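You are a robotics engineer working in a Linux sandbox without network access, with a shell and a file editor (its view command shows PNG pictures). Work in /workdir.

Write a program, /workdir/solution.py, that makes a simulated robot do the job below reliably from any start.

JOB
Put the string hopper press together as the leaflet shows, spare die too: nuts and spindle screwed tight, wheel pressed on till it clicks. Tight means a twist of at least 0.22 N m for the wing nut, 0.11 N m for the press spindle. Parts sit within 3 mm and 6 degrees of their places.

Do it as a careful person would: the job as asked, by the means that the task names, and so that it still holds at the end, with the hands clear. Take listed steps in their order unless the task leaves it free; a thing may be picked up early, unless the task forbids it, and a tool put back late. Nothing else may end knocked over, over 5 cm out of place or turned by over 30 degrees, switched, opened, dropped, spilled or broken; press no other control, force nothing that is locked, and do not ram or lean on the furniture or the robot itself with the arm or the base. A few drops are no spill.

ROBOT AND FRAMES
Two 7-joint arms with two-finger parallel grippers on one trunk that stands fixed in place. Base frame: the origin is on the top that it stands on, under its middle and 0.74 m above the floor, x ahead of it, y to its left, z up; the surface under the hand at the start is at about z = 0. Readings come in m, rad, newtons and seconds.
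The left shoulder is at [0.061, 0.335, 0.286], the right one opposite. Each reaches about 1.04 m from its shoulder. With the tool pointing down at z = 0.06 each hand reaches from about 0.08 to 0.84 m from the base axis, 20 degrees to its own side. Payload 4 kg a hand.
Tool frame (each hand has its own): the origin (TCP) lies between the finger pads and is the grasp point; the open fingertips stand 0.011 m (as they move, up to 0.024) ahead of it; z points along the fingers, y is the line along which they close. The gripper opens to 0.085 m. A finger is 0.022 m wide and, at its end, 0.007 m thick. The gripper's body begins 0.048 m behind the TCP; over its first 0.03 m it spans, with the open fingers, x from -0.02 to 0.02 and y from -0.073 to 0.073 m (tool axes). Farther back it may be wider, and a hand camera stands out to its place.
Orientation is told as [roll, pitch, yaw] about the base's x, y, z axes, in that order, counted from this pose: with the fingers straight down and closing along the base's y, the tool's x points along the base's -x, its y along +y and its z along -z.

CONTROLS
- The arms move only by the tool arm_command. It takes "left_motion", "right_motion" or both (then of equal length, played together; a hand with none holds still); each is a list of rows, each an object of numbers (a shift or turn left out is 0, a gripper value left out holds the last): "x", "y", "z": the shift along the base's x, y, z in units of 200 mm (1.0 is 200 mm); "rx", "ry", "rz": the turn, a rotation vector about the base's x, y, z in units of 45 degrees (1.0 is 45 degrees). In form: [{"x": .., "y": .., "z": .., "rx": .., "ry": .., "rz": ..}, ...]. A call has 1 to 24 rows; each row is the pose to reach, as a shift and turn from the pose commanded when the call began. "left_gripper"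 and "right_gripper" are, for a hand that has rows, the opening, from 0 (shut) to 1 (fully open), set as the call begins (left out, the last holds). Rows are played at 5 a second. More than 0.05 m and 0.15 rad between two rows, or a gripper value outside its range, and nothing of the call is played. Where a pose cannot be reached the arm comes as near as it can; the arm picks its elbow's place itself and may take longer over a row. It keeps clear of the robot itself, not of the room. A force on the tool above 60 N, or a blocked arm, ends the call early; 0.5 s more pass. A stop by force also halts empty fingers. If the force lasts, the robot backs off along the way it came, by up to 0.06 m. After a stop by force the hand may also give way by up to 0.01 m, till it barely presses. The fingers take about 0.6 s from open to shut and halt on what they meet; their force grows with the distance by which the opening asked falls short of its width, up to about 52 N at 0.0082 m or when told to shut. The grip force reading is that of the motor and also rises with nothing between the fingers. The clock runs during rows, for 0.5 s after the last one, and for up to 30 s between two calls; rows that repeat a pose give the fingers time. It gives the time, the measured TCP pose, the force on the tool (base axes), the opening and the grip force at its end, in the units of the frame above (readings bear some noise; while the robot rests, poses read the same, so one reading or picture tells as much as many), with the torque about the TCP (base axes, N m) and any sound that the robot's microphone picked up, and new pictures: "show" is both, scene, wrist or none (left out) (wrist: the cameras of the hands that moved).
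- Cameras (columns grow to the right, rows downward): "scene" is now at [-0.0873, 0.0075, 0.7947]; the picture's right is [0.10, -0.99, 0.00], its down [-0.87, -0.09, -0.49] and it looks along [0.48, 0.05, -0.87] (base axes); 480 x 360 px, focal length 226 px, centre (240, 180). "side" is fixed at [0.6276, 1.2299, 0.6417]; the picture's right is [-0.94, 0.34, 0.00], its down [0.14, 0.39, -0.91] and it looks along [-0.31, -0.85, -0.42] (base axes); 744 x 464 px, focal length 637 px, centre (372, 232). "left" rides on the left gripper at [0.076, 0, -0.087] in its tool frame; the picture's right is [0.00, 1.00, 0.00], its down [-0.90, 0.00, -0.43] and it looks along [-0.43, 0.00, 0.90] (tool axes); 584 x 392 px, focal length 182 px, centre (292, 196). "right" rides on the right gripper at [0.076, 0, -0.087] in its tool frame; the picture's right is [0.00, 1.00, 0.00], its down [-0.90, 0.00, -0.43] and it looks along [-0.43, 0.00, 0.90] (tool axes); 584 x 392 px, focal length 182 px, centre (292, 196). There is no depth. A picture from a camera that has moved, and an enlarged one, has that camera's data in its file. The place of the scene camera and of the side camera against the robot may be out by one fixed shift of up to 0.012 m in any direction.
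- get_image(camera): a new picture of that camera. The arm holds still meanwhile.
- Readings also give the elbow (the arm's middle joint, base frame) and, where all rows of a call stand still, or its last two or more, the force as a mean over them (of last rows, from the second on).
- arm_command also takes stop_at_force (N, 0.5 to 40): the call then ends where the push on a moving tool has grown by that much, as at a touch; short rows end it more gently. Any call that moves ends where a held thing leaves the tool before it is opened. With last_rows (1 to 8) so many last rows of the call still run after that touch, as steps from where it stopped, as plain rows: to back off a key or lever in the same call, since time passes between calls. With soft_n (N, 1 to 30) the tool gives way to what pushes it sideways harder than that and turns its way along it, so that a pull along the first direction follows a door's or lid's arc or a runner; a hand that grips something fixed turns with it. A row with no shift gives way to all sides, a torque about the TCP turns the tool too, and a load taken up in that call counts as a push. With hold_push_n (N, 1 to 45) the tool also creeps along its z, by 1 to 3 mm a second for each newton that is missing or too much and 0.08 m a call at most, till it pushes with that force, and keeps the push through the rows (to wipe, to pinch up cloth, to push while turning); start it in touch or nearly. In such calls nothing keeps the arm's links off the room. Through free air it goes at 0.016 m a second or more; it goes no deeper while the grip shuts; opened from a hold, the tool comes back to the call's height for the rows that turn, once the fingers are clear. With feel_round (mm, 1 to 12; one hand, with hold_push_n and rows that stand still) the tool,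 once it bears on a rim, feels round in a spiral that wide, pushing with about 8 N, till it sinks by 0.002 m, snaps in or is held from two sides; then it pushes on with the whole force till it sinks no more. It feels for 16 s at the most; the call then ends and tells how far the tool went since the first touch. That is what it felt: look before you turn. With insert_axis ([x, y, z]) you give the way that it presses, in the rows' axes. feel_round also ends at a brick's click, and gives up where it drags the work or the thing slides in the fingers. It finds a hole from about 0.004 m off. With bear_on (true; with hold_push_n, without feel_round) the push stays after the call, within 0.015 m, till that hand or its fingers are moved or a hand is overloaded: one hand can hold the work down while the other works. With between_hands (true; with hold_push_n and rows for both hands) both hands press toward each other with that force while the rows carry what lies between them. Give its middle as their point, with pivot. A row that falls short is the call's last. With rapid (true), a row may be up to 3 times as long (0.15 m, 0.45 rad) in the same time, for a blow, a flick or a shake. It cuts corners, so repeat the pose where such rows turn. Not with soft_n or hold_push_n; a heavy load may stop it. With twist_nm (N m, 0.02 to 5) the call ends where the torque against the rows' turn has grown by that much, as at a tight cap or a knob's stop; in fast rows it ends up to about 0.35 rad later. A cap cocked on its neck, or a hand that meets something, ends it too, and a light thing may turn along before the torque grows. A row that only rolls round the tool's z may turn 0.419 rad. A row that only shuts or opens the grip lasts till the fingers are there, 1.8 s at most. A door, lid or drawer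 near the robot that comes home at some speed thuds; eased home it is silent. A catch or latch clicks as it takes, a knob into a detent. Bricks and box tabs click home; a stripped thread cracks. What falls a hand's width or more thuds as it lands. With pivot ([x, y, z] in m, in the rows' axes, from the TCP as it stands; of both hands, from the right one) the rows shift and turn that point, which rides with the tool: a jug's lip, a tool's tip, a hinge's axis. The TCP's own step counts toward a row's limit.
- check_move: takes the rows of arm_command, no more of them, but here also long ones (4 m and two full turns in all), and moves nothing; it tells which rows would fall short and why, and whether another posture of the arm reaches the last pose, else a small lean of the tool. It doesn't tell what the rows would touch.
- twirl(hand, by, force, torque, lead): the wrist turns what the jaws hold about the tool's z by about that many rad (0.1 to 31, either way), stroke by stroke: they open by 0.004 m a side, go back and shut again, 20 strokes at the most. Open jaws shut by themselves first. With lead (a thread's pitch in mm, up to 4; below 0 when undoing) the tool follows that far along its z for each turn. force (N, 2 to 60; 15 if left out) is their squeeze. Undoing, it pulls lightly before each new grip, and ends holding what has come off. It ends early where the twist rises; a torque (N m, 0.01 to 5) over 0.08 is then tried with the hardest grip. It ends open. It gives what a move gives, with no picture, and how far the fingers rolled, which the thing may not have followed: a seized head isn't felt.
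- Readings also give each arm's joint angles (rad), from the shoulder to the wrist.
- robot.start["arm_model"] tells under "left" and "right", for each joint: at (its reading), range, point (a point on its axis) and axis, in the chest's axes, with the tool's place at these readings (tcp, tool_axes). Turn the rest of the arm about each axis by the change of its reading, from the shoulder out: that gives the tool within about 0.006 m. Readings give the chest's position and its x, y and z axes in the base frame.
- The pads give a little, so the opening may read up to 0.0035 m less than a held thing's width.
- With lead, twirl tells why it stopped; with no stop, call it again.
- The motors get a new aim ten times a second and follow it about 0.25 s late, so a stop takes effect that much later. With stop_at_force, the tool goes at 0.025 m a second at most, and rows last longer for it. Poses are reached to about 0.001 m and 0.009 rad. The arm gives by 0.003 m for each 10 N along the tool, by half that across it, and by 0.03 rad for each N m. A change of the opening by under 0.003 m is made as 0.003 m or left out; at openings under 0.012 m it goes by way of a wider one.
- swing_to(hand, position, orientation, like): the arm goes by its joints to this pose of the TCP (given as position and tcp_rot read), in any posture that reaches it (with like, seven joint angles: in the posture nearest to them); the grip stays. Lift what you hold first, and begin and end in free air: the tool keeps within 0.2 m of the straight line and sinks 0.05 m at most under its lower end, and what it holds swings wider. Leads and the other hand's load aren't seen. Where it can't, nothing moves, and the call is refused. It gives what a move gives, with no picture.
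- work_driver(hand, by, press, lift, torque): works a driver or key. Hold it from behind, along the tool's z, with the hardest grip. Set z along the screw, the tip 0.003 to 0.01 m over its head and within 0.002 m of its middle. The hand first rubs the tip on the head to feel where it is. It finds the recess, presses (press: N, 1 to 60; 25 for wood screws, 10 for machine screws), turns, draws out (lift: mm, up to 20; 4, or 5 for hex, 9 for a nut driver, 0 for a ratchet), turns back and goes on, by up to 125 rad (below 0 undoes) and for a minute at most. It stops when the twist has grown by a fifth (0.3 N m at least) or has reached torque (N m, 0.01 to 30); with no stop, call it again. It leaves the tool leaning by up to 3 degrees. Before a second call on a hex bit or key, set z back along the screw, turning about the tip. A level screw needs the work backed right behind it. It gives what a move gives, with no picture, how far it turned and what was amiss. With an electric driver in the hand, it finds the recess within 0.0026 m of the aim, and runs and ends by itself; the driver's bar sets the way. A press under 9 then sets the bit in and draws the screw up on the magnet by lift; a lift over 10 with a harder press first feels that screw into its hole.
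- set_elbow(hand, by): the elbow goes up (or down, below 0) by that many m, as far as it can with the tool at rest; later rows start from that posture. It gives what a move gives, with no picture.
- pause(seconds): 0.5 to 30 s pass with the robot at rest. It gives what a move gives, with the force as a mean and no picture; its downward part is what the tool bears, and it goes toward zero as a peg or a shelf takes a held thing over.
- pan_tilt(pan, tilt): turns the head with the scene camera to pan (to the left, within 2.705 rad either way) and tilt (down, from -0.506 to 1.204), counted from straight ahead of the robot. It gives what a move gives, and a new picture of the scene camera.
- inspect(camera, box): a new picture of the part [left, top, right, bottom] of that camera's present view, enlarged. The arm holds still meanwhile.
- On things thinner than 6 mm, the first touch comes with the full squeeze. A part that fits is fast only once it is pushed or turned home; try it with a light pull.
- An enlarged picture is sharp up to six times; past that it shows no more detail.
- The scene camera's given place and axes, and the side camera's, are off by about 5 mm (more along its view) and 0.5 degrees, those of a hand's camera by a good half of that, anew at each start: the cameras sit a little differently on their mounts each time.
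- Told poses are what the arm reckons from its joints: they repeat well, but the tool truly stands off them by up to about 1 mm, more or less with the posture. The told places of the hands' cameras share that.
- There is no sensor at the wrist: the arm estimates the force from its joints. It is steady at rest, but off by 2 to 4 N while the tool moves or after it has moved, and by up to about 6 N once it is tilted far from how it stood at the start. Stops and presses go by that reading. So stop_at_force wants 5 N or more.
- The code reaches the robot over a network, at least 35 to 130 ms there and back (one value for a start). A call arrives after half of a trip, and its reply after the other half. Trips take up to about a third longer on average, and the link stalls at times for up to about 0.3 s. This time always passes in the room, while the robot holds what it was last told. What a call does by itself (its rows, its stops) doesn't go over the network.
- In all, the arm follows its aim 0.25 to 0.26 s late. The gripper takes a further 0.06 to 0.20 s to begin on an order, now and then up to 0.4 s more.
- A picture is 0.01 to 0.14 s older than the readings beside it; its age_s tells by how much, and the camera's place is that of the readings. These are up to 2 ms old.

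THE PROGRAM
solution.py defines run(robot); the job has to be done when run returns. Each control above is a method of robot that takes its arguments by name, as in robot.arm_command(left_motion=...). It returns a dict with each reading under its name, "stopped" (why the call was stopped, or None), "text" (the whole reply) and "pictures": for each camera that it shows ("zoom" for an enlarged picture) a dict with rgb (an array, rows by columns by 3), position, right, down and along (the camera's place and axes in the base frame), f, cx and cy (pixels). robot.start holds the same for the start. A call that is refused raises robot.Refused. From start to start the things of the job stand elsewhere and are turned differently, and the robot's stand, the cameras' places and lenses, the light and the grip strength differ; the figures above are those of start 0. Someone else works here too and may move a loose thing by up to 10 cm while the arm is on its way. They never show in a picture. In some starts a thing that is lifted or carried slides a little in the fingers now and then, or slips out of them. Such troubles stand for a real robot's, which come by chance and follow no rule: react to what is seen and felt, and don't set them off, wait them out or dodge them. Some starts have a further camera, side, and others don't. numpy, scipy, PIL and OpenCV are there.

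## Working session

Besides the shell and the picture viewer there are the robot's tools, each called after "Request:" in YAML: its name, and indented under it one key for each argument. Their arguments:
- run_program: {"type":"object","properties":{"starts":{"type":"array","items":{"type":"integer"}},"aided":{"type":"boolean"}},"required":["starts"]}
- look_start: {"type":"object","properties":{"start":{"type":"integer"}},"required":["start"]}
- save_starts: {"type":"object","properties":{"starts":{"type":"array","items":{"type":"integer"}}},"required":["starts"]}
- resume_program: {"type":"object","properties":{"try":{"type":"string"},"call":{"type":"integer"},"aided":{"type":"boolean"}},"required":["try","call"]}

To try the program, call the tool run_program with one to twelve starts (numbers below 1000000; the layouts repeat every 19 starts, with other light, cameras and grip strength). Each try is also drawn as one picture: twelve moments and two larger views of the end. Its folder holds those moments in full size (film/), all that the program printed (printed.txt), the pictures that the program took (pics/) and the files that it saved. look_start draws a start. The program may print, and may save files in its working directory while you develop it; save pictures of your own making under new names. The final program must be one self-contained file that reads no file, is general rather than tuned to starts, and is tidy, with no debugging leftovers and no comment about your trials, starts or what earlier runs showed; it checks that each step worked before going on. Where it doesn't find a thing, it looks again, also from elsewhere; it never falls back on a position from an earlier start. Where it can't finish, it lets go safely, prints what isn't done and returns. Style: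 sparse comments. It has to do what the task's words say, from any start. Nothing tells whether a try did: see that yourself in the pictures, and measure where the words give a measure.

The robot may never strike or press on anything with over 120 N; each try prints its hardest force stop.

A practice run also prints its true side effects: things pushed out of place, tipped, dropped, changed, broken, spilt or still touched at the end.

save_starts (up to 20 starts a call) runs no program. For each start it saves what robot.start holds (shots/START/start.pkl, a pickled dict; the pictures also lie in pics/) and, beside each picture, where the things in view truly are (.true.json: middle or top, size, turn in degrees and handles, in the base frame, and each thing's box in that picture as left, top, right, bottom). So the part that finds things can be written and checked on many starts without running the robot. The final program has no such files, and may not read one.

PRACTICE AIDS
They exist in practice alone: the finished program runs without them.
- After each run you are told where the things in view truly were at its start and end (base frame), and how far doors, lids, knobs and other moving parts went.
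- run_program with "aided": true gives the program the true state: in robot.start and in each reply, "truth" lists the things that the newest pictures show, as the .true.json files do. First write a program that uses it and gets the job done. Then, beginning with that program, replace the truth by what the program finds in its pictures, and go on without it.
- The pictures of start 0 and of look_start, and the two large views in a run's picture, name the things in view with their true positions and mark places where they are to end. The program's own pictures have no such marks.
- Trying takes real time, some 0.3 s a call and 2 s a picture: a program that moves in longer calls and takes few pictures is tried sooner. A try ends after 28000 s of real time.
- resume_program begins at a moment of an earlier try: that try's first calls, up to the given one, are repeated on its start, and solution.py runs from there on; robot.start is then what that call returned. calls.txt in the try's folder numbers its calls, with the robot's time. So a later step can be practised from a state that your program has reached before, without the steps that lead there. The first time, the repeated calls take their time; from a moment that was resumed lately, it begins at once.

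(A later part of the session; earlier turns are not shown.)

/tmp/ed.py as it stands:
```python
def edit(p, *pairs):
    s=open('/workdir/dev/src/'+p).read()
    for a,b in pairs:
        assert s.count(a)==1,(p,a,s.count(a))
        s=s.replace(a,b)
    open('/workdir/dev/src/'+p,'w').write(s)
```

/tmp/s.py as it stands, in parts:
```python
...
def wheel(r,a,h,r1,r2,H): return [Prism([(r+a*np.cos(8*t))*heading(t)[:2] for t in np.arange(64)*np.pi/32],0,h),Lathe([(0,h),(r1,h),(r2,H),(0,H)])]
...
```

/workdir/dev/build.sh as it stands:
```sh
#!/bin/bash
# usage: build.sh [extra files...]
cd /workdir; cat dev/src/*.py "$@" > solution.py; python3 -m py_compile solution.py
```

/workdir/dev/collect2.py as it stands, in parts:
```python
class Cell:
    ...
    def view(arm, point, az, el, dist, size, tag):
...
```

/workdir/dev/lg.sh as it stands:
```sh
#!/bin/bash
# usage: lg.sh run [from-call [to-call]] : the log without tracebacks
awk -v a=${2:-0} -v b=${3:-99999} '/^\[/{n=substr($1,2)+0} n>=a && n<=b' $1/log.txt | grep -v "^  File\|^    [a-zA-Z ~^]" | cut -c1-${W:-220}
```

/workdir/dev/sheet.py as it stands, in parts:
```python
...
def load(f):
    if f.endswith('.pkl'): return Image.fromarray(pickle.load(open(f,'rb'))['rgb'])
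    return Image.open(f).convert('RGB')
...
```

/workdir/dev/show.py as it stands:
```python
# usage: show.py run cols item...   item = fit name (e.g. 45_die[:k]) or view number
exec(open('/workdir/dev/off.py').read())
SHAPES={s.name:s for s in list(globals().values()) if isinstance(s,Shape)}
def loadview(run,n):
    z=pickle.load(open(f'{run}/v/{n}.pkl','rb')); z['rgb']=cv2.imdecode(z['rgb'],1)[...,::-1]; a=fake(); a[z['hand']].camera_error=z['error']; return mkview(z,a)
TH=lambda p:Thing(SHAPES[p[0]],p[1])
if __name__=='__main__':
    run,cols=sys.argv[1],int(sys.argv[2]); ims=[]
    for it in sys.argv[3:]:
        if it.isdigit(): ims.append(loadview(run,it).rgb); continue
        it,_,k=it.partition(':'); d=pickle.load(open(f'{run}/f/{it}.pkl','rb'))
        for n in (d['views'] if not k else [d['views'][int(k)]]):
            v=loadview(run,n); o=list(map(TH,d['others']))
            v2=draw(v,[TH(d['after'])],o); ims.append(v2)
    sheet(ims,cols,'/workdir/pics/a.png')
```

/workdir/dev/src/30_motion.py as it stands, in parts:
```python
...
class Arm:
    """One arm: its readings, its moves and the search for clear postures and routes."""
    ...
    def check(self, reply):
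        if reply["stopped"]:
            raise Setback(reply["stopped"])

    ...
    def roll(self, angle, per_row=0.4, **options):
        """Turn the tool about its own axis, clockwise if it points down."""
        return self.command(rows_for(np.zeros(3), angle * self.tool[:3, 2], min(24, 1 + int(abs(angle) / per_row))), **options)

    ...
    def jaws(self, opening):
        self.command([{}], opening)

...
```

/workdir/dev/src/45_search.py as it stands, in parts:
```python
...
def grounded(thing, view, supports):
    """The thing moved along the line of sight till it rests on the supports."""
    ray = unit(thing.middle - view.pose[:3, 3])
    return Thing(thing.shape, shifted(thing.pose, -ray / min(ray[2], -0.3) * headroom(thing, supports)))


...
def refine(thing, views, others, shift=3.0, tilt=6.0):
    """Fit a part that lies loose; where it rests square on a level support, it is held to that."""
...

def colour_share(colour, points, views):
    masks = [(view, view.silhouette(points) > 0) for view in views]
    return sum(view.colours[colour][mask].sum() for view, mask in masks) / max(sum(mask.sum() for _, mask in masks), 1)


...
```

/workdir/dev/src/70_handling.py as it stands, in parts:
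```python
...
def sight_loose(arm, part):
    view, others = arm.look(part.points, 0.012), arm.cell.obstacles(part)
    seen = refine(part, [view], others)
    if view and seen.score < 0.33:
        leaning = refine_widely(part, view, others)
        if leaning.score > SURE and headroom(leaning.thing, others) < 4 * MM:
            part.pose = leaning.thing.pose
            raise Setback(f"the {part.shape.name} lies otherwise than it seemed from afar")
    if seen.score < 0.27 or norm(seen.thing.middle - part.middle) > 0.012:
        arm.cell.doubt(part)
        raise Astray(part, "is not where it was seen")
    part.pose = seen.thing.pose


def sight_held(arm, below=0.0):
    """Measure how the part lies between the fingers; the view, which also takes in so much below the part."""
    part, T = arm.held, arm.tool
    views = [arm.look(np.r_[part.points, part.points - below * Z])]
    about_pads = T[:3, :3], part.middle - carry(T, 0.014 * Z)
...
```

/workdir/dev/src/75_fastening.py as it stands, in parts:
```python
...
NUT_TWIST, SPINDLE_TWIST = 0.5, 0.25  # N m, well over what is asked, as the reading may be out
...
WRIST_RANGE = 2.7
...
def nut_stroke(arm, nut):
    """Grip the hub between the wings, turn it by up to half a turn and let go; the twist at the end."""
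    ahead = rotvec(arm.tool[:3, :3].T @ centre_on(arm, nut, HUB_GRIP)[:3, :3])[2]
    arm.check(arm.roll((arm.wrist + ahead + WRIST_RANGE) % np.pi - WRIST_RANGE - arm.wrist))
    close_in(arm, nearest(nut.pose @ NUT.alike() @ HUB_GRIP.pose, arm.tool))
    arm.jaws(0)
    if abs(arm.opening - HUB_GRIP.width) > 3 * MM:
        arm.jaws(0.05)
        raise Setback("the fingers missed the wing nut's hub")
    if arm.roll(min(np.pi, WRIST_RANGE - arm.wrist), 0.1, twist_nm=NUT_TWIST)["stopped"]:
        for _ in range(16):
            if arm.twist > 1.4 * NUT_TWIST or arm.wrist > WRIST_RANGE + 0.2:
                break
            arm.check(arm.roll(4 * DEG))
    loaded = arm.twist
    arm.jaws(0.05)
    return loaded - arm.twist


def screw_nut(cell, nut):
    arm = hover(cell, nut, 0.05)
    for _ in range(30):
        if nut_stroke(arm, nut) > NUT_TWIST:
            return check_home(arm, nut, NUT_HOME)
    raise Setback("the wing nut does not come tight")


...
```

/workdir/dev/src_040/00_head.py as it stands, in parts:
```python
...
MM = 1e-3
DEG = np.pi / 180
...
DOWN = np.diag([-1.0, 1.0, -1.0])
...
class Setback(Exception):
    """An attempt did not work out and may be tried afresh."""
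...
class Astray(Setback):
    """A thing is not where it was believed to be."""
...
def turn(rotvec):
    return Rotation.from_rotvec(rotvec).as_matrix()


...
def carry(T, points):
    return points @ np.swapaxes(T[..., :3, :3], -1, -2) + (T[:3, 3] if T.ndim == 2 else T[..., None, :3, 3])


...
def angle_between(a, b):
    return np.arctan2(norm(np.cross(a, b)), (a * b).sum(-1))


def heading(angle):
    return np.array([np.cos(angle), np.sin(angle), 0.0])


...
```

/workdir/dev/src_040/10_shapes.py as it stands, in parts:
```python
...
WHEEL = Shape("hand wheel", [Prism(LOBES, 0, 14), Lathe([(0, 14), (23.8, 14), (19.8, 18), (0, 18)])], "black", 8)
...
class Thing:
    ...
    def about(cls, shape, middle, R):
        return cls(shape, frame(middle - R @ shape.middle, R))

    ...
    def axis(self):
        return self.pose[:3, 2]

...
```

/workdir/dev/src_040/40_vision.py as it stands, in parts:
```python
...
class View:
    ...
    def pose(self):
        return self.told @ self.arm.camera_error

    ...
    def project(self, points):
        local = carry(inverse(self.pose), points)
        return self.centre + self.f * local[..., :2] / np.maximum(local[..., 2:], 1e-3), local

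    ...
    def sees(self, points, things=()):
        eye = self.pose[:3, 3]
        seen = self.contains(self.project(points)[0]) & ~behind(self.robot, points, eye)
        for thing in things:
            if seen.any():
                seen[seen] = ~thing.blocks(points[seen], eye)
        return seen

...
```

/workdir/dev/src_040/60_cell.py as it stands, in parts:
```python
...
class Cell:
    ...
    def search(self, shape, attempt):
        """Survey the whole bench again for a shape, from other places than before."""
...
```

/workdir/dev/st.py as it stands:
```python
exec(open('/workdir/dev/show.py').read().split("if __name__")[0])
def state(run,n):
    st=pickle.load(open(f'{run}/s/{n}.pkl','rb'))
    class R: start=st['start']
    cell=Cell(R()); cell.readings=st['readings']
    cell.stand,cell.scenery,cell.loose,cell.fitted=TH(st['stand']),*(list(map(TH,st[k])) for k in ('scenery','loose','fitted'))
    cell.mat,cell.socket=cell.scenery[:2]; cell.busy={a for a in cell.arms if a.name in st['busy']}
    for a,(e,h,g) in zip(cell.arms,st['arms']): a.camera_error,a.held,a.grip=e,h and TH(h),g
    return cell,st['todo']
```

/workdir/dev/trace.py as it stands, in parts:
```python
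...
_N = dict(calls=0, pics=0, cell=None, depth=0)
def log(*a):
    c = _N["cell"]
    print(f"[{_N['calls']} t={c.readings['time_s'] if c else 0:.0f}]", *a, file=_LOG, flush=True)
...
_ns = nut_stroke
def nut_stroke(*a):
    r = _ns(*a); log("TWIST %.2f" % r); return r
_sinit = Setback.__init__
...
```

```bash
cd /tmp/scratch; cat > tw.py <<'E'
import re,glob,numpy as np
free=[];stop=[]
for run in sorted(glob.glob('/workdir/runs/0[34][0-9]_start*')):
    if int(run.split('/')[-1][:3])<39: continue
    try: L=open(run+'/log.txt',errors='ignore').read().split('\n')
    except: continue
    st=None;foot=None;steps=0
    for l in L:
        m=re.search(r'upright wing nut.*foot ([\d.]+)',l)
        if m: foot=float(m[1])
        if 'twist_nm' in l: st='STOP' in l; steps=0
        elif 'arm_c' in l and 'gripper' not in l: steps+=1
        m=re.search(r'TWIST (\S+)',l)
        if m: (stop if st else free).append((float(m[1]),foot,steps,run[-11:]))
f=np.array([x[0] for x in free]); print('free',len(f),'sd',f.std().round(3),'top',sorted(free,reverse=True)[:12])
s=np.array([x[0] for x in stop]); print('stopped',len(s),np.percentile(s,[0,5,25,50,75,100]))
print('low',sorted(stop)[:14]); print('high foot',sorted(stop,key=lambda x:-x[1])[:8]); print('steps',np.bincount([x[2] for x in stop]))
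E
python3 tw.py
cat > flip.py <<'E'
exec(open('/workdir/dev/st.py').read())
import glob,re,sys
rows=[]
for run in sorted(glob.glob('/workdir/runs/04[23]_start*')):
    for l in open(run+'/log.txt',errors='ignore'):
        m=re.search(r'sight_loose hand wheel \[(\d+)\] score (\S+)',l)
        if not m: continue
        n=int(m[1]); d=pickle.load(open(f'{run}/f/{n}_wheel.pkl','rb')); v=loadview(run,n); o=list(map(TH,d['others'])); p=TH(d['after'])
        best=max((refine(grounded(Thing.about(p.shape,p.middle,p.pose[:3,:3]@turn(a*DEG*Z)@DOWN),v,o),[v],o) for a in (0,)),key=lambda f:f.score)
        print(run[-11:],n,'tilt %.0f'%(angle_between(p.axis,Z)/DEG),m[2],'flipped %.2f'%best.score,flush=True)
E
timeout 500 python3 flip.py
```

```text
free 1104 sd 0.087 top [(0.53, 169.5, 0, '043_start88'), (0.49, 165.9, 0, '043_start86'), (0.34, 172.5, 0, '043_start88'), (0.34, 169.6, 0, '043_start89'), (0.32, 168.2, 0, '042_start83'), (0.31, 171.9, 0, '042_start74'), (0.31, 169.9, 0, '039_start51'), (0.3, 172.2, 0, '043_start89'), (0.3, 165.5, 0, '040_start63'), (0.29, 172.0, 0, '040_start70'), (0.27, 169.8, 0, '040_start64'), (0.26, 166.3, 0, '039_start54')]
stopped 100 [0.27   0.44   0.6675 0.745  0.865  1.11  ]
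low [(0.27, 166.1, 16, '042_start82'), (0.36, 165.1, 16, '039_start60'), (0.4, 164.9, 2, '040_start72'), (0.42, 166.1, 16, '043_start86'), (0.44, 164.8, 1, '039_start56'), (0.44, 166.1, 5, '040_start72'), (0.48, 165.1, 3, '042_start75'), (0.49, 165.5, 1, '043_start90'), (0.51, 165.5, 3, '040_start64'), (0.53, 164.1, 5, '043_start89'), (0.53, 164.8, 2, '040_start64'), (0.53, 165.8, 14, '042_start80'), (0.54, 165.3, 3, '043_start88'), (0.58, 165.7, 3, '042_start74')]
high foot [(1.11, 166.8, 6, '039_start52'), (0.73, 166.8, 1, '042_start76'), (0.96, 166.7, 7, '040_start59'), (0.94, 166.5, 9, '039_start62'), (0.64, 166.5, 5, '042_start66'), (0.95, 166.2, 3, '039_start58'), (0.99, 166.2, 2, '040_start59'), (0.44, 166.1, 5, '040_start72')]
steps [ 0  5  7 16 16 16 10  7  6  4  0  0  3  2  1  2  5]
042_start66 622 tilt 0 0.61 flipped 0.65
042_start66 624 tilt 0 0.64 flipped 0.65
042_start74 615 tilt 0 0.55 flipped 0.66
042_start74 617 tilt 0 0.58 flipped 0.69
042_start75 635 tilt 0 0.44 flipped 0.49
042_start75 637 tilt 0 0.41 flipped 0.49
042_start76 729 tilt 13 0.62 flipped 0.93
042_start76 731 tilt 13 0.60 flipped 0.93
042_start77 591 tilt 0 0.64 flipped 0.93
042_start77 593 tilt 0 0.62 flipped 0.94
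042_start78 576 tilt 18 0.79 flipped 0.79
042_start78 578 tilt 18 0.81 flipped 0.82
042_start79 611 tilt 0 0.62 flipped 0.90
042_start79 613 tilt 0 0.60 flipped 0.92
042_start80 601 tilt 0 0.57 flipped 0.63
042_start80 603 tilt 0 0.57 flipped 0.65
042_start81 657 tilt 0 0.63 flipped 0.71
042_start81 659 tilt 0 0.62 flipped 0.73
042_start82 593 tilt 0 0.65 flipped 0.70
042_start82 595 tilt 0 0.63 flipped 0.71
042_start83 595 tilt 0 0.72 flipped 0.78
042_start83 597 tilt 0 0.65 flipped 0.69
042_start84 579 tilt 0 0.65 flipped 0.71
042_start84 581 tilt 0 0.66 flipped 0.68
043_start85 630 tilt 0 0.54 flipped 0.62
043_start85 632 tilt 0 0.54 flipped 0.62
043_start86 628 tilt 0 0.68 flipped 0.91
043_start86 630 tilt 0 0.70 flipped 0.86
043_start87 602 tilt 14 0.72 flipped 0.81
043_start87 604 tilt 14 0.71 flipped 0.67
043_start88 568 tilt 0 0.76 flipped 0.75
043_start88 570 tilt 0 0.80 flipped 0.76
043_start89 614 tilt 14 0.51 flipped 0.89
043_start89 616 tilt 13 0.54 flipped 0.79
043_start90 599 tilt 0 0.58 flipped 0.91
043_start90 601 tilt 0 0.57 flipped 0.92
043_start91 595 tilt 0 0.58 flipped 0.58
043_start91 597 tilt 0 0.64 flipped 0.51
043_start92 626 tilt 0 0.62 flipped 0.71
043_start92 628 tilt 0 0.60 flipped 0.69
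043_start93 597 tilt 0 0.64 flipped 0.68
043_start93 599 tilt 0 0.63 flipped 0.70
043_start94 636 tilt 180 0.63 flipped 0.58
043_start94 638 tilt 180 0.65 flipped 0.57
043_start94 725 tilt 180 0.70 flipped 0.34
043_start94 727 tilt 180 0.71 flipped 0.35
043_start95 669 tilt 13 0.77 flipped 0.82
043_start95 671 tilt 13 0.73 flipped 0.79
043_start96 607 tilt 0 0.68 flipped 0.90
043_start96 609 tilt 0 0.67 flipped 0.91
```

```bash
cd /workdir; grep -n "WHEEL = \|_DIE = \|DISH = \|PISTON = \|BARREL = \|NUT = " -A4 dev/src/10_shapes.py | cut -c1-200; python3 dev/show.py runs/043_start94 2 636_wheel 643_wheel 725_wheel 733_wheel
```

```text
174:DISH = Shape("catch dish", [
175-    Lathe([(0, 0), (34.4, 0), (34.4, 7.2), (50, 17.7), (49.7, 18.6), (33.6, 7.8), (33.6, 0.8), (0, 0.8)])], "steel")
176:STAR_DIE = Shape("star die", [Lathe(CUP)], "copper")
177:NOODLE_DIE = Shape("noodle die", [Lathe(CUP)], "brass")
178-SHORT_SPACER = Shape("short spacer", [sleeve(6.5, 11, 0, 40, 1)], "steel", reversible=True)
179-LONG_SPACER = Shape("long spacer", [sleeve(6.5, 11, 0, 80, 1)], "steel", reversible=True)
180-BRACKET = Shape("barrel bracket", [
181-    sleeve(26.4, 35.9, 0, 12, 1.5), block(34, 70, -10.8, 10.8, 0, 12), block(-70, -34, -10.8, 10.8, 0, 12),
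--
183:BARREL = Shape("barrel", [
184-    Lathe([(18.3, 0), (20.8, 0), (21.8, 1), (21.8, 14), (25.35, 14), (25.35, 62), (19.7, 62), (18.4, 60.7)])], "brass")
185:PISTON = Shape("piston", [
186-    Lathe([(0, 0), (16.7, 0), (17.7, 1), (17.7, 36), (25.4, 36), (25.4, 50), (0, 50)]), rod(9, 49, 51.5, (0, 0, 0))], "wood")
187-BRIDGE = Shape("top bridge", [
188-    sleeve(5, 14.9, 0, 16, 1.2), block(11, 71, -9.8, 9.8, 0, 16), block(-71, -11, -9.8, 9.8, 0, 16),
189-    sleeve(6.4, 12.9, 0, 16, 1.4, (POST_X, 0, 0)), sleeve(6.4, 12.9, 0, 16, 1.4, (-POST_X, 0, 0))], "red", 2, True)
190:NUT = Shape("wing nut", [
191-    Lathe([(4.4, 0), (8.9, 0), (8.9, 12), (4.4, 12)]),
192-    Prism(WING, -1.8, 1.8, UPRIGHT_PLANE), Prism(WING, -1.8, 1.8, spin(np.pi) @ UPRIGHT_PLANE)], "brass", 2)
193-SPINDLE = Shape("press spindle", [
194-    Lathe([(0, 0), (3.3, 0), (4.2, 1), (4.2, 36), (14.9, 36), (14.9, 52), (3.75, 52), (3.75, 63.3), (3.05, 64), (0, 64)])], "steel")
195:WHEEL = Shape("hand wheel", [Prism(LOBES, 0, 14), Lathe([(0, 14), (23.8, 14), (19.8, 18), (0, 18)])], "black", 8)
196-SOCKET = Shape("socket", [Lathe([(4.8, 0), (11.9, 0), (11.9, 20.5), (6.1, 20.5), (4.8, 19.2)])])
197-SOCKET_AT = (-45, -200, 0)
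198-MAT = Shape("mat", [block(-169.3, 169.3, -439.3, 439.3, -10, 0)], order=1)
199-FIXTURES = Shape("fixtures", [
```

View /workdir/pics/a.png

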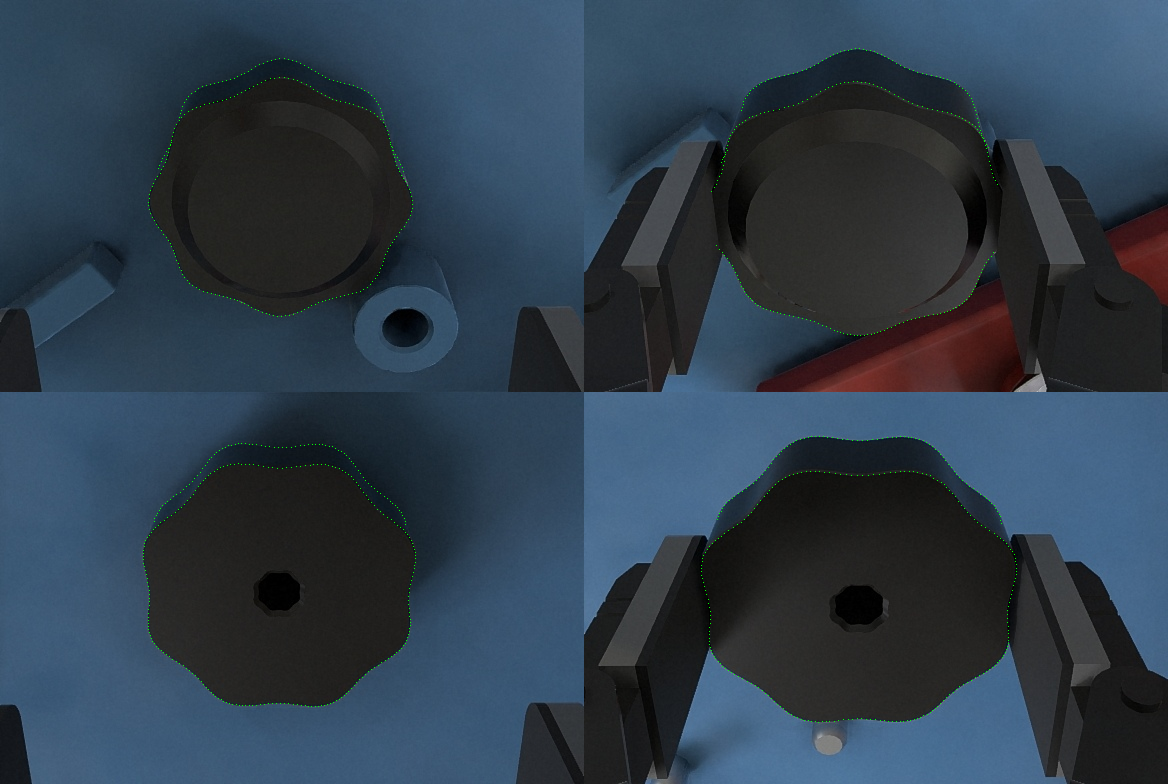

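```bash
cd /tmp/scratch; cat > bore.py <<'E'
exec(open('/workdir/dev/st.py').read())
import glob,re
def ratio(w,view):
    up=w.axis*np.sign(w.axis[2]); top=w.middle+0.009*up
    ring=np.array([heading(a) for a in np.arange(12)*np.pi/6])@w.pose[:3,:3].T
    b=[np.median(cv2.remap(view.image,view.project(top+r*MM*ring)[0][None].astype(np.float32),None,cv2.INTER_LINEAR).mean(2)) for r in (2,9)]
    return b
out=[]
for run in sorted(glob.glob('/workdir/runs/04[023]_start*')+glob.glob('/workdir/runs/039_start*')):
    for l in open(run+'/log.txt',errors='ignore'):
        m=re.search(r'sight_loose hand wheel \[(\d+)\] score (\S+)',l)
        if not m or float(m[2])<0.27: continue
        n=int(m[1]); d=pickle.load(open(f'{run}/f/{n}_wheel.pkl','rb')); v=loadview(run,n); p=TH(d['after'])
        a,b=ratio(p,v); out.append((round(a/b,2),run[-11:],n,round(angle_between(p.axis,Z)/DEG),round(float(a)),round(float(b))))
out.sort(); print(len(out)); [print(o) for o in out[:9]+out[-4:]]; print('face',np.percentile([o[5] for o in out],[0,10,50,90,100]))
E
python3 bore.py; grep -a "found      hand wheel" /workdir/runs/0{39,40,42,43}_*/log.txt | awk '$NF>60' | cut -c1-140
```

```text
96
(np.float32(0.03), '043_start94', 725, 180, 1, 32)
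(np.float32(0.03), '043_start94', 727, 180, 1, 36)
(np.float32(0.04), '040_start59', 679, 143, 1, 22)
(np.float32(0.05), '040_start59', 677, 143, 1, 30)
(np.float32(0.09), '040_start59', 693, 180, 3, 28)
(np.float32(0.1), '040_start59', 695, 180, 3, 31)
(np.float32(0.84), '039_start60', 703, 0, 23, 28)
(np.float32(0.93), '039_start60', 701, 0, 23, 24)
(np.float32(0.96), '039_start56', 705, 0, 35, 36)
(np.float32(1.04), '042_start84', 581, 0, 56, 54)
(np.float32(1.04), '043_start93', 597, 0, 29, 28)
(np.float32(1.06), '042_start76', 731, 13, 25, 24)
(np.float32(1.07), '042_start78', 578, 18, 68, 63)
face [18. 24. 31. 53. 73.]
/workdir/runs/040_start59/log.txt:  found      hand wheel 0.48 [ 532.3 -106.4   24.2] tilt 171
/workdir/runs/040_start59/log.txt:  found      hand wheel 0.57 [ 532.  -105.3   30.5] tilt 150
/workdir/runs/040_start59/log.txt:  found      hand wheel 0.72 [478.5 267.9  19.4] tilt 180
/workdir/runs/040_start66/log.txt:  found      hand wheel 0.44 [ 252.7 -224.5   18.3] tilt 180 
/workdir/runs/043_start94/log.txt:  found      hand wheel 0.46 [ 269.  -226.6   19.1] tilt 180
/workdir/runs/043_start94/log.txt:  found      hand wheel 0.72 [356.  138.2  19.2] tilt 180
```

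```bash
cd /workdir; cp -r dev/src dev/src_043; python3 - <<'E'
exec(open('/tmp/ed.py').read())
edit('45_search.py',('''def colour_share(''','''def is_overturned(wheel, view):
    """Whether the wheel lies the other way up than believed. Its outline doesn't tell, but its underside has a dark bore."""
    upright = wheel.axis[2] > 0
    rings = carry(wheel.pose, np.array([r * heading(a) + 14 * upright * Z for r in (2, 9) for a in range(12)]) * MM)
    if abs(wheel.axis[2]) < 0.7 or not view.sees(rings).all():
        return False
    uv = view.project(rings)[0].reshape(2, -1, 2).astype(np.float32)
    middle, face = np.median(cv2.remap(view.image, uv, None, cv2.INTER_LINEAR).mean(2), 1)
    return (middle < 0.5 * face) == upright


def colour_share('''))
edit('70_handling.py',('''        raise Astray(part, "is not where it was seen")
    part.pose = seen.thing.pose


def sight_held''','''        raise Astray(part, "is not where it was seen")
    part.pose = seen.thing.pose
    if part.shape is WHEEL and is_overturned(part, view):
        part.pose = grounded(Thing.about(WHEEL, part.middle, part.pose[:3, :3] @ DOWN), view, others).pose
        raise Setback("the hand wheel lies the other way up")


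def sight_held'''))
edit('75_fastening.py',('''turn it by up to half a turn and let go; the twist at the end."""''','''turn it by up to half a turn and let go; whether it stalled, tight."""'''),
('''    if arm.roll(min(np.pi, WRIST_RANGE - arm.wrist), 0.1, twist_nm=NUT_TWIST)["stopped"]:
        for _ in range(16):
            if arm.twist > 1.4 * NUT_TWIST or arm.wrist > WRIST_RANGE + 0.2:
                break
            arm.check(arm.roll(4 * DEG))
    loaded = arm.twist
    arm.jaws(0.05)
    return loaded - arm.twist
''','''    stalled = bool(arm.roll(min(np.pi, WRIST_RANGE - arm.wrist), 0.1, twist_nm=NUT_TWIST)["stopped"])
    for _ in range(16 if stalled else 0):
        if arm.twist > 1.4 * NUT_TWIST or arm.wrist > WRIST_RANGE + 0.2:
            break
        arm.check(arm.roll(4 * DEG))
    loaded = arm.twist
    arm.jaws(0.05)
    return stalled and loaded - arm.twist > NUT_TWIST
'''),
('''        if nut_stroke(arm, nut) > NUT_TWIST:''','''        if nut_stroke(arm, nut):'''))
E
sed -n 200,320p dev/src/30_motion.py; cat dev/resume.sh; grep -a -B14 -A8 "something is in the right hand's way" runs/043_start89/log.txt | cut -c1-230
```

```text
        if clear(*ends, 0.025):
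            return [goal]
        T = self.links.forward(ends)[0]
        nodes = np.concatenate([self.links.follow(ends, shifted(T, lift * Z))[0] for lift in (0.03, 0.07, 0.14, 0.24)])
        for stray, room in ((0.15, 0.025), (0.3, 0.025), (0.5, 0.02)):
            nodes = np.r_[nodes, self.waypoints(ends, stray)]
            stops = np.r_[ends, nodes[(self.links.slack(nodes) > 0.05) & (self.travel_gap(nodes) > room)]]
            height = self.links.forward(stops)[0][:, 2, 3] * (4 if self.held else 0)
            lengths = np.abs(stops[:, None] - stops).max(-1) + np.abs(height[:, None] - height)
            if path := lazy_path(lengths, lambda a, b: clear(stops[a], stops[b], room)):
                return list(stops[path[1:]])
        for room in (0.02, 0.012):
            targets = self.rng.permutation(np.concatenate([self.waypoints(ends, stray) for stray in (0.15, 0.3, 0.6, 0.9)]))
            if path := tree_path(ends, targets[self.links.slack(targets) > 0.05], lambda a, b: clear(a, b, room)):
                return path
        raise Setback(f"no clear way for the {self.name} arm")

    def swing(self, goal, pose=None):
        """Go to the posture goal through free air; pose is the exact tool pose there."""
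        todo = self.route(goal)
        while todo:
            start, q = self.joints, todo[0]
            T = self.links.forward(np.linspace(start, q, 12))[0]
            path, step = T[:, :3, 3], np.abs(q - start).max()
            stray = norm(path - np.linspace(path[0], path[-1], 12)).max()
            end = T[-1] if len(todo) > 1 or pose is None else pose
            if step < 0.3 or (stray < 0.12 and path[:, 2].min() > min(path[0, 2], path[-1, 2]) - 0.03):
                try:
                    self.check(self.call(
                        "swing_to", hand=self.name, position=end[:3, 3].tolist(), like=q.tolist(),
                        orientation=Rotation.from_matrix(end[:3, :3] @ DOWN).as_euler("xyz").tolist()))
                    todo.pop(0)
                    continue
                except Refusal:
                    if step < 0.3:
                        raise
            todo.insert(0, (start + q) / 2)

    def call(self, control, **arguments):
        reply = self.cell.call(control, **arguments)
        if holder := self.cell.holder:
            part = holder.held
            part.pose = holder.tool @ holder.grip
            if "left the tool" in (reply["stopped"] or "") or holder.opening < 1 * MM:
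                holder.held = None
                raise Astray(part, "slipped out of the fingers")
        return reply

    def check(self, reply):
        if reply["stopped"]:
            raise Setback(reply["stopped"])

    def command(self, rows, opening=None, **options):
        if opening is not None:
            options[f"{self.name}_gripper"] = float(np.clip(opening / FULL_OPENING, 0, 1))
        return self.call("arm_command", **{f"{self.name}_motion": rows}, **options)

    def step(self, shift, rot=np.zeros(3), speed=0.12, **options):
        """A straight move by shift and rot; the last reply."""
        n = int(np.ceil(max(norm(shift) / (0.2 * speed), norm(rot) / 0.12, 1)))
        calls = -(-n // 24)
        for _ in range(calls):
            reply = self.command(rows_for(shift / calls, rot / calls, -(-n // calls)), **options)
            if reply["stopped"]:
                break
        return reply

    def move(self, goal, **options):
        T = self.tool
        return self.step(goal[:3, 3] - T[:3, 3], rotvec(goal[:3, :3] @ T[:3, :3].T), **options)

    def roll(self, angle, per_row=0.4, **options):
        """Turn the tool about its own axis, clockwise if it points down."""
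        return self.command(rows_for(np.zeros(3), angle * self.tool[:3, 2], min(24, 1 + int(abs(angle) / per_row))), **options)

    def short_of(self, goal):
        return norm(goal[:3, 3] - self.tool[:3, 3])

    def approach(self, goal):
        """A gentle straight move that has to arrive."""
        if self.move(goal, stop_at_force=9)["stopped"] or self.short_of(goal) > 3.5 * MM:
            raise Blocked(self)

    def settle(self, goal):
        """Creep up to a pose close by, without pushing on against anything."""
        force = self.force
        for slack in (1, 1.5, 2):
            if self.short_of(goal) < 0.6 * slack * MM and norm(rotvec(goal[:3, :3] @ self.tool[:3, :3].T)) < 0.35 * slack * DEG:
                break
            self.check(self.move(goal))
            if self.short_of(goal) > (1.7 if norm(self.force - force) > 5 else 3.5) * MM:
                raise Blocked(self)

    def jaws(self, opening):
        self.command([{}], opening)

    def pixels(self, T, points):
        """Where the points fall in the picture with the tool at T, their depths, and which of them are in it."""
        local = carry(inverse(T @ frame(CAMERA_AT, CAMERA_AXES)), points)
        centre = np.array([self.lens["cx"], self.lens["cy"]])
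        uv = centre + self.lens["f"] * local[:, :2] / np.maximum(local[:, 2:], 1e-3)
        return uv, local[:, 2], (local[:, 2] > 0.03) & (np.abs(uv - centre) < centre).all(1)

    def share_seen(self, T, points):
        hidden = behind(carry_balls(T, before_camera(self.balls)), points, carry(T, CAMERA_AT))
        return (self.pixels(T, points)[2] & ~hidden).mean()

    def look(self, points, margin=0.008):
        """An enlarged picture of the points, or None where they are out of sight."""
        uv, depth, inside = self.pixels(self.tool, points)
        if not inside.any():
            return None
        size = np.array([self.lens["cx"], self.lens["cy"]]) * 2
        pad = self.lens["f"] * margin / np.median(depth[inside]) + 2
        lo, hi = uv[inside].min(0) - pad, uv[inside].max(0) + pad
        half = np.clip(((hi - lo) / size).max(), 0.168, 1) * size / 2
        middle = np.clip((lo + hi) / 2, half, size - half)
        box = np.round(np.r_[middle - half, middle + half]).astype(int).tolist()
        return View(self.cell.call("inspect", camera=self.name, box=box)["pictures"]["zoom"], self)
#!/bin/bash
# usage: resume.sh runs/X call [extra]
cd /workdir; python3 -c "
import base64,zlib
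print('RESUME =',base64.b64encode(zlib.compress(open('$1/s/$2.pkl','rb').read())))" > /tmp/resume.py; shift; shift
dev/build.sh dev/trace.py /tmp/resume.py "$@"
[415 t=680]     arm_c l [ 0.  0.  0.  0.  0. -4.]  -> [404.8  66.9 202.3] F [0.7 0.2 0.1] T [-35.  -3.  78.] o 17.0 ff 43.9 j7 -0.176  
[416 t=682]     arm_c l [0 0 0 0 0 0] {'left_gripper': 0.588} -> [404.8  66.9 202.2] F [-1.6 -0.1 -0.2] T [ 10. -24.   7.] o 50.3 ff 0.0 j7 -0.159  
[416 t=682] TWIST 0.71
[417 t=684]     arm_c l [-0.1 -0.1 60.   0.   0.   0. ] {'stop_at_force': 12} -> [404.6  66.9 262.1] F [-1.2  1.2 -2.4] T [-11.  -9.   9.] o 50.3 ff 0.0 j7 -0.22  
[418 t=684] upright wing nut score 0.60 n 278 d [-0.2  0.1 -0.6] foot 164.9 yaw 57 tilt 0.0
[418 t=684] ==== STEP 12 wing nut
[418 t=684] plan wing nut cpu 2.0 from [ 241.8 -209.2   18.9] to press stand [255.1  10.8 184. ] right 3.34 w 12 z [-0.28, -0.87, -0.42] at [22.7 18.2 28. ]
[419 t=688]     arm_c r [0 0 0 0 0 0] {'right_gripper': 0.353} -> [ 282.4 -673.8  358.9] F [-1.3  0.6  1.2] T [ 16. -12.  16.] o 30.0 ff 0.0 j7 -2.304  
[420 t=693]     swing l   -> [262.1 666.6 357.3] F [-0.9 -2.1 -0.5] T [ 20. -20.  11.] o 50.3 ff 0.1 j7 -0.101  
[421 t=697]     swing r   -> [ 290.3 -236.8   89.9] F [-0.5 -0.6 -0.1] T [ 17. -22.  -7.] o 30.0 ff 0.0 j7 -1.08  
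[422 t=697] sight_loose wing nut [422] score 0.54 n 293 d [-4.4 -0.3 -1.3] r [  5.1 -15.9  -0.2] at [ 237.3 -209.5   17.5] tilt 90.0
[423 t=702]     arm_c r [-30.4   8.2 -29.8   5.2 -16.   -0.3] {'stop_at_force': 9} -> [ 260.  -228.7   61.5] F [-0.1  0.3  2.6] T [-15. -17.   4.] o 30.0 ff 0.1 j7 0.403  
[424 t=702] sight_loose wing nut [424] score 0.60 n 219 d [0.3 0.5 0.2] r [-0.1  0.3  0.3] at [ 237.6 -209.1   17.7] tilt 90.0
[425 t=702]     arm_c r [ -2.    8.7 -19.5  -0.3   0.1   0.2] {'stop_at_force': 9} -> [ 259.8 -228.7   60.4] F [-1.1  1.1  1.7] T [-23. -25.   6.] o 30.0 ff 0.1 j7 0.407  
[425 t=702] !!!! SETBACK something is in the right hand's way
[426 t=705]     arm_c r [  4.9 -16.1  36.3   0.    0.    0. ] {'stop_at_force': 12} -> [ 265.1 -245.1   96.6] F [-2.3  1.1  1. ] T [-20. -21.  -2.] o 30.0 ff 0.0 j7 0.194  
[427 t=706]     arm_c r [0 0 0 0 0 0] {'right_gripper': 1.0} -> [ 264.9 -244.9   96.6] F [-2.3  1.1  0.9] T [-22. -21.  -3.] o 85.1 ff 0.0 j7 0.194  
[428 t=710]     swing r   -> [ 233.9 -234.8  296.1] F [-2.1  1.   0.7] T [ 13. -30.  12.] o 85.1 ff 0.0 j7 -0.836  
[430 t=711]     swing r   -> [ 215.7 -153.1  296.4] F [-1.   1.   2.1] T [11. -8.  3.] o 85.1 ff 0.0 j7 -0.646  
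[431 t=711] update hand wheel [429, 431] score 0.64 n 338 d [-0.1  0.1  0.7] r [-0.   0.4 -0. ] at [ 170.9 -141.5   15. ] tilt 12.7
[431 t=711] update wing nut [429, 431] score 0.62 n 141 d [ 1.  -1.2  1.3] r [ 0.3 -0.8 -0.6] at [ 238.7 -210.2   19. ] tilt 90.0
[431 t=711] update press spindle [429, 431] score 0.08 n 174 d [ 0.3 -4.2  0. ] r [-0.   0.   7.6] at [ 250.7 -263.5   24.9] tilt 90.0
[431 t=711] find_parts ['press spindle'] [429, 431] cpu 1 
```

```bash
cd /workdir; echo "--- 96"; W=200 dev/lg.sh runs/043_start96 300 330 | head -48; echo "--- 85"; W=200 dev/lg.sh runs/043_start85 417 429 | head -20
```

```text
--- 96
[300 t=467] sight_held wing nut [300] score 0.71 n 276 d [0.  0.  0.5] r [ 0.2 -0.9  0.4] at [ 147.3 -221.2   67.4] tilt 89.1
[301 t=470]     swing l   -> [ 182.5 -136.6  217.2] F [-2.9 -2.2 -0.4] T [ 21. -20.  -2.] o 12.5 ff 44.9 j7 -2.107  
[302 t=474]     swing l   -> [384.7  37.8 242.8] F [-2.8 -1.7  1.1] T [ 27. -26.   7.] o 12.5 ff 45.4 j7 -0.951  
[303 t=475]     swing l   -> [348.3 123.3 249.1] F [-0.2 -2.4  1.7] T [ 12. -24. -57.] o 12.5 ff 44.9 j7 -0.812  
[304 t=475] sight_stand press stand [304] score 0.60 n 170 d [ 0.1 -3.9 -0.7] r [0.  0.  0.3] at [359.9 -37.3 103.3] tilt 0.0
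[305 t=478]     arm_c l [ 63.5 -63.7 -14.5   0.    0.2  -0. ]  -> [411.3  60.2 234.8] F [-4.4 -2.3  1.7] T [22. -4. 30.] o 12.5 ff 43.9 j7 -0.942  
[306 t=479]     arm_c l [  0.5  -0.6 -11.2  -0.1  -0.2  -0.2] {'stop_at_force': 9} -> [412.1  58.9 223.6] F [-4.3 -2.1  3.5] T [52. -8. 40.] o 12.5 ff 44.6 j7 -0.93  
[307 t=479] sight_held wing nut [307] score 0.61 n 283 d [-0.1 -0.5 -0.4] r [ 0.1  0.2 -0.1] at [390.2  46.4 215.7] tilt 0.3
[308 t=480]     arm_c l [-0.1  0.3 -0.3 -0.2 -0.2  0.6]  -> [412.3  59.8 223.8] F [-3.6 -2.3  2.9] T [ 42. -13.  56.] o 12.5 ff 44.8 j7 -0.909  
[309 t=482]     arm_c l [ -0.   -0.  -21.5   0.    0.    0. ] {'stop_at_force': 10} -> [411.   58.7 202.8] F [-5.5 -0.9  3.1] T [18. -6. -4.] o 12.5 ff 45.1 j7 -0.873  
[310 t=483]     arm_c l [0 0 0 0 0 0] {'left_gripper': 0.276} -> [412.2  59.8 202.7] F [-2.8 -1.7  2.6] T [ 31. -15.  11.] o 23.9 ff 0.1 j7 -0.876  
[311 t=486]     arm_c l [15.9 57.9  0.6  0.   0.   0. ] {'stop_at_force': 12} -> [427.9 117.6 202.8] F [-1.5 -0.8  3. ] T [ 51. -13.  -7.] o 23.9 ff 0.0 j7 -0.92  
[312 t=486] upright wing nut score 0.62 n 269 d [-1.2 -3.4  0.4] foot 174.4 yaw 167 tilt 0.8
[312 t=486] !!!! SETBACK the wing nut does not sit in its place
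[313 t=487]     arm_c r [0 0 0 0 0 0] {'right_gripper': 1.0} -> [ 284.5 -673.7  357.3] F [1.4 0.5 0.2] T [-10.  23.  -5.] o 85.3 ff 0.2 j7 -2.211  
[314 t=493]     swing l   -> [260.2 667.2 359.3] F [ 1.3  0.8 -1.3] T [  0.  22. -17.] o 23.9 ff 0.0 j7 -0.723  
[315 t=496]     swing r   -> [ 451.9 -326.5  470.6] F [ 1.6  1.5 -2.2] T [-36.   3. -13.] o 85.3 ff 0.1 j7 -2.217  
[316 t=498]     swing r   -> [389.9  46.3 265.9] F [ 2.  -1.3 -0.8] T [12. 13. -1.] o 85.3 ff 0.0 j7 -2.246  
[317 t=498] sight_stand press stand [317] score 0.66 n 378 d [-0.4  0.8 -0.3] r [ 0.   0.  -0.1] at [359.4 -32.6 103.7] tilt 0.0
[318 t=498] upright wing nut score 0.67 n 318 d [-0.6 -0.7 -0.9] foot 173.1 yaw 166 tilt 0.4
[318 t=498] ==== STEP 11 wing nut
[319 t=500]     arm_c r [0 0 0 0 0 0] {'right_gripper': 0.588} -> [389.4  46.1 266.8] F [ 1.6 -0.2 -0.3] T [-9. 15.  6.] o 50.4 ff 0.0 j7 -2.244  
[320 t=501]     swing r   -> [389.4  46.1 266.8] F [ 1.7 -0.6 -0.1] T [-2. 16.  7.] o 50.4 ff 0.1 j7 -2.244  
[321 t=501] upright wing nut score 0.65 n 318 d [-0.6 -0.6 -1.1] foot 172.9 yaw 166 tilt 0.0
[322 t=506]     arm_c r [  0.    0.    0.   -0.   -0.  255.8]  -> [390.5  45.8 266.7] F [ 1.3 -0.2 -0.4] T [  1.  23. -12.] o 50.4 ff 0.1 j7 1.44  
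[323 t=509]     arm_c r [ -0.8  -0.  -57.3  -0.2  -0.1  -0.5] {'stop_at_force': 9} -> [389.9  46.6 209.3] F [ 0.6 -1.3 -0.1] T [ 8. 11.  1.] o 50.4 ff 0.1 j7 1.379  
[324 t=510]     arm_c r [-0.2 -0.8  0.1 -0.  -0.1  0.2]  -> [389.4  46.2 210. ] F [-0.5  0.8  0.4] T [-20.   5. -10.] o 50.4 ff 0.0 j7 1.375  
[325 t=512]     arm_c r [0 0 0 0 0 0] {'right_gripper': 0.0} -> [389.4  45.5 209.9] F [ 1.3  0.  -0.1] T [-21.  32.  -9.] o 17.9 ff 45.0 j7 1.374  
[326 t=517]     arm_c r [   0.     0.     0.     1.     0.1 -180. ] {'twist_nm': 0.5} -> [389.1  45.3 209.1] F [ 1.9  0.9 -0.1] T [ -6.  13. -13.] o 17.9 ff 45.1 j7 -1.356  
[327 t=518]     arm_c r [0 0 0 0 0 0] {'right_gripper': 0.588} -> [389.3  45.9 210.1] F [ 1.5  0.6 -0.4] T [-5. 23. -8.] o 49.7 ff 0.0 j7 -1.356  
[327 t=518] TWIST -0.05
[328 t=518] upright wing nut score 0.62 n 288 d [ 0.1 -0.1 -0.7] foot 172.3 yaw 167 tilt 0.0
[329 t=522]     arm_c r [  0.    0.    0.   -1.   -0.3 181. ]  -> [390.2  45.6 209.9] F [ 0.6 -0.1 -0.3] T [-7.  5. -4.] o 49.7 ff 0.1 j7 1.292  
[330 t=523]     arm_c r [-0.4  0.1 -1.2  0.3  0.2 -0.2]  -> [388.9  45.7 208.8] F [ 1.2 -0.8  1.1] T [-3.  4. -5.] o 49.7 ff 0.1 j7 1.283  
--- 85
[417 t=713]     swing l   -> [630.7 282.4 599.9] F [-2.8  1.4 -2. ] T [-11. -43. -42.] o 30.0 ff 0.1 j7 -1.112  
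[418 t=715]     swing l   -> [ 523.1 -127.8  477.7] F [-1.4  0.2 -2. ] T [-18. -54.  21.] o 30.0 ff 0.0 j7 -1.225  
[419 t=718]     swing l   -> [ 198.4 -257.1  175.4] F [ 0.7 -0.9 -0.4] T [ 7. -8. -5.] o 30.0 ff 0.1 j7 -1.604  
[420 t=719]     swing l   -> [ 166.1 -281.8   88.6] F [ 0.  -0.9  1.4] T [ 16. -31.   8.] o 30.0 ff 0.2 j7 -1.566  
[421 t=719] sight_loose wing nut [421] score 0.64 n 299 d [0.1 2.3 0.3] r [-0.2  0.4 -1.6] at [ 148.  -333.9   19. ] tilt 90.0
[422 t=721]     arm_c l [ -1.7 -18.  -34.2  -0.1   0.5  -1.5] {'stop_at_force': 9} -> [ 165.2 -300.5   55. ] F [-0.5 -0.1  0.9] T [  8. -11.   8.] o 30.0 ff 0.0 j7 -1.51  
[423 t=721] sight_loose wing nut [423] score 0.65 n 302 d [ 0.  -0.2  0.6] r [ 0.9 -2.1  0.2] at [ 148.  -334.1   19.6] tilt 90.0
[424 t=723]     arm_c l [ -3.5  -9.6 -16.5   0.8  -2.1   0.1] {'stop_at_force': 9} -> [ 160.7 -310.    38. ] F [ 1.4 -0.6  1.9] T [29.  4.  3.] o 30.0 ff 0.1 j7 -1.522  
[425 t=724]     arm_c l [ 1.  -0.1  0.5  0.3 -0.1  0.1]  -> [ 161.9 -309.6   38.6] F [ 0.6 -0.7  1.6] T [ 18. -10.   9.] o 30.0 ff 0.0 j7 -1.552  
[426 t=725]     arm_c l [0 0 0 0 0 0] {'left_gripper': 0.0} -> [ 161.9 -309.7   38.7] F [ 0.6 -0.6  1.6] T [ 18. -10.   8.] o 0.0 ff 32.1 j7 -1.552  
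[427 t=726]     arm_c l [0 0 0 0 0 0] {'left_gripper': 0.353} -> [ 161.9 -309.7   38.6] F [ 0.6 -0.6  1.6] T [ 17. -10.   9.] o 30.0 ff 0.0 j7 -1.552  
[427 t=726] !!!! SETBACK the wing nut was not caught by the fingers
[428 t=728]     arm_c l [ 2.3 19.  35.1  0.   0.   0. ] {'stop_at_force': 12} -> [ 164.5 -290.7   74.4] F [-0.3 -1.8  0. ] T [ 25. -27.  -3.] o 30.0 ff 0.0 j7 -1.578  
[429 t=730]     arm_c r [0 0 0 0 0 0] {'right_gripper': 1.0} -> [ 259.7 -666.4  358.3] F [ 2.6 -0.6  2. ] T [-1. 43. 14.] o 85.1 ff 0.0 j7 0.297  
```

```bash
cd /workdir; python3 - <<'E'
s=open('dev/trace.py').read()
s=s.replace('''r = _ns(*a); log("TWIST %.2f" % r); return r''','''r = _ns(*a); log("TWIST %.2f" % (_N.get("tw", 0) - a[0].twist), r); return r
_jaws = Arm.jaws
def _tj(self, o):
    _N["tw"] = self.twist; return _jaws(self, o)
Arm.jaws = _tj''')
open('dev/trace.py','w').write(s)
E
ls runs/043_start94/s | sort -n | tail -5; dev/resume.sh runs/043_start94 632; head -c 600 runs/043_start94/calls.txt
```

```text
632.pkl
687.pkl
688.pkl
710.pkl
722.pkl
1 2.9 s swing_to
2 5.8 s swing_to
3 8.7 s swing_to
4 8.8 s inspect
5 10.6 s swing_to
6 10.7 s inspect
7 12.5 s swing_to
8 12.6 s inspect
9 16.8 s swing_to
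10 19.3 s swing_to
11 19.3 s inspect
12 21.1 s swing_to
13 21.2 s inspect
14 23.1 s swing_to
15 23.2 s inspect
16 26.2 s swing_to
17 26.3 s inspect
18 28.4 s arm_command
19 29.6 s arm_command
20 29.7 s inspect
21 32.2 s arm_command
22 33.4 s arm_command
23 33.4 s inspect
24 36.8 s swing_to
25 39.9 s swing_to
26 42.0 s swing_to
27 44.2 s swing_to
28 44.3 s inspect
29 46.5 s arm_command
30 47.8 s arm_command
31 47.9 s inspect
32 50.3 s arm_com
```

Request:
resume_program:
  try: "043_start94"
  call: 632

```text
start 94: the program ran to its end; ended at 1331 s after 36 calls; force stops 0; side effects: none; picture: runs/044_start94/film.png
truly, at the start (base frame, m): press stand middle [0.282, -0.046, 0.101], turned 173.0 degrees; steel catch dish middle [0.415, 0.375, 0.02], turned 11.0 degrees; short spacer middle [0.167, 0.113, 0.03], turned 158.0 degrees; long spacer middle [0.117, 0.225, 0.04], turned -45.0 degrees; short spacer middle [0.254, 0.231, 0.03], turned -92.0 degrees; long spacer middle [0.124, -0.01, 0.04], turned -97.0 degrees; barrel bracket middle [0.425, -0.275, 0.028], turned -90.0 degrees; brass noodle die middle [0.162, 0.357, 0.019], turned 118.0 degrees; copper star die middle [0.285, 0.328, 0.019], turned 27.0 degrees; brass barrel middle [0.446, 0.274, 0.041], turned -5.0 degrees; wooden piston middle [0.402, 0.178, 0.036], turned 167.0 degrees; top bridge middle [0.335, -0.275, 0.03], turned -90.0 degrees; wing nut middle [0.147, -0.287, 0.019], turned -107.0 degrees; wing nut middle [0.189, -0.204, 0.019], turned -27.0 degrees; press spindle middle [0.125, -0.192, 0.015], turned -35.0 degrees; black hand wheel middle [0.27, -0.225, 0.019], turned -16.0 degrees
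truly, at the end (base frame, m): press stand middle [0.281, -0.046, 0.101], turned 173.0 degrees; steel catch dish middle [0.278, -0.075, 0.038], turned 89.0 degrees; short spacer middle [0.358, -0.085, 0.048], turned -114.0 degrees; long spacer middle [0.198, -0.066, 0.12], turned -27.0 degrees; short spacer middle [0.199, -0.066, 0.048], turned -78.0 degrees; long spacer middle [0.358, -0.085, 0.12], turned -83.0 degrees; barrel bracket middle [0.277, -0.075, 0.074], turned -7.0 degrees; brass noodle die middle [0.278, -0.076, 0.077], turned 106.0 degrees; copper star die middle [0.346, -0.003, 0.037], turned -31.0 degrees; brass barrel middle [0.278, -0.075, 0.103], turned -1.0 degrees; wooden piston middle [0.278, -0.076, 0.124], turned 111.0 degrees; top bridge middle [0.277, -0.075, 0.168], turned -7.0 degrees; wing nut middle [0.198, -0.066, 0.187], turned 166.0 degrees; wing nut middle [0.357, -0.085, 0.187], turned -89.0 degrees; press spindle middle [0.277, -0.075, 0.184], turned 50.0 degrees; black hand wheel middle [0.278, -0.075, 0.213], turned -10.0 degrees
```

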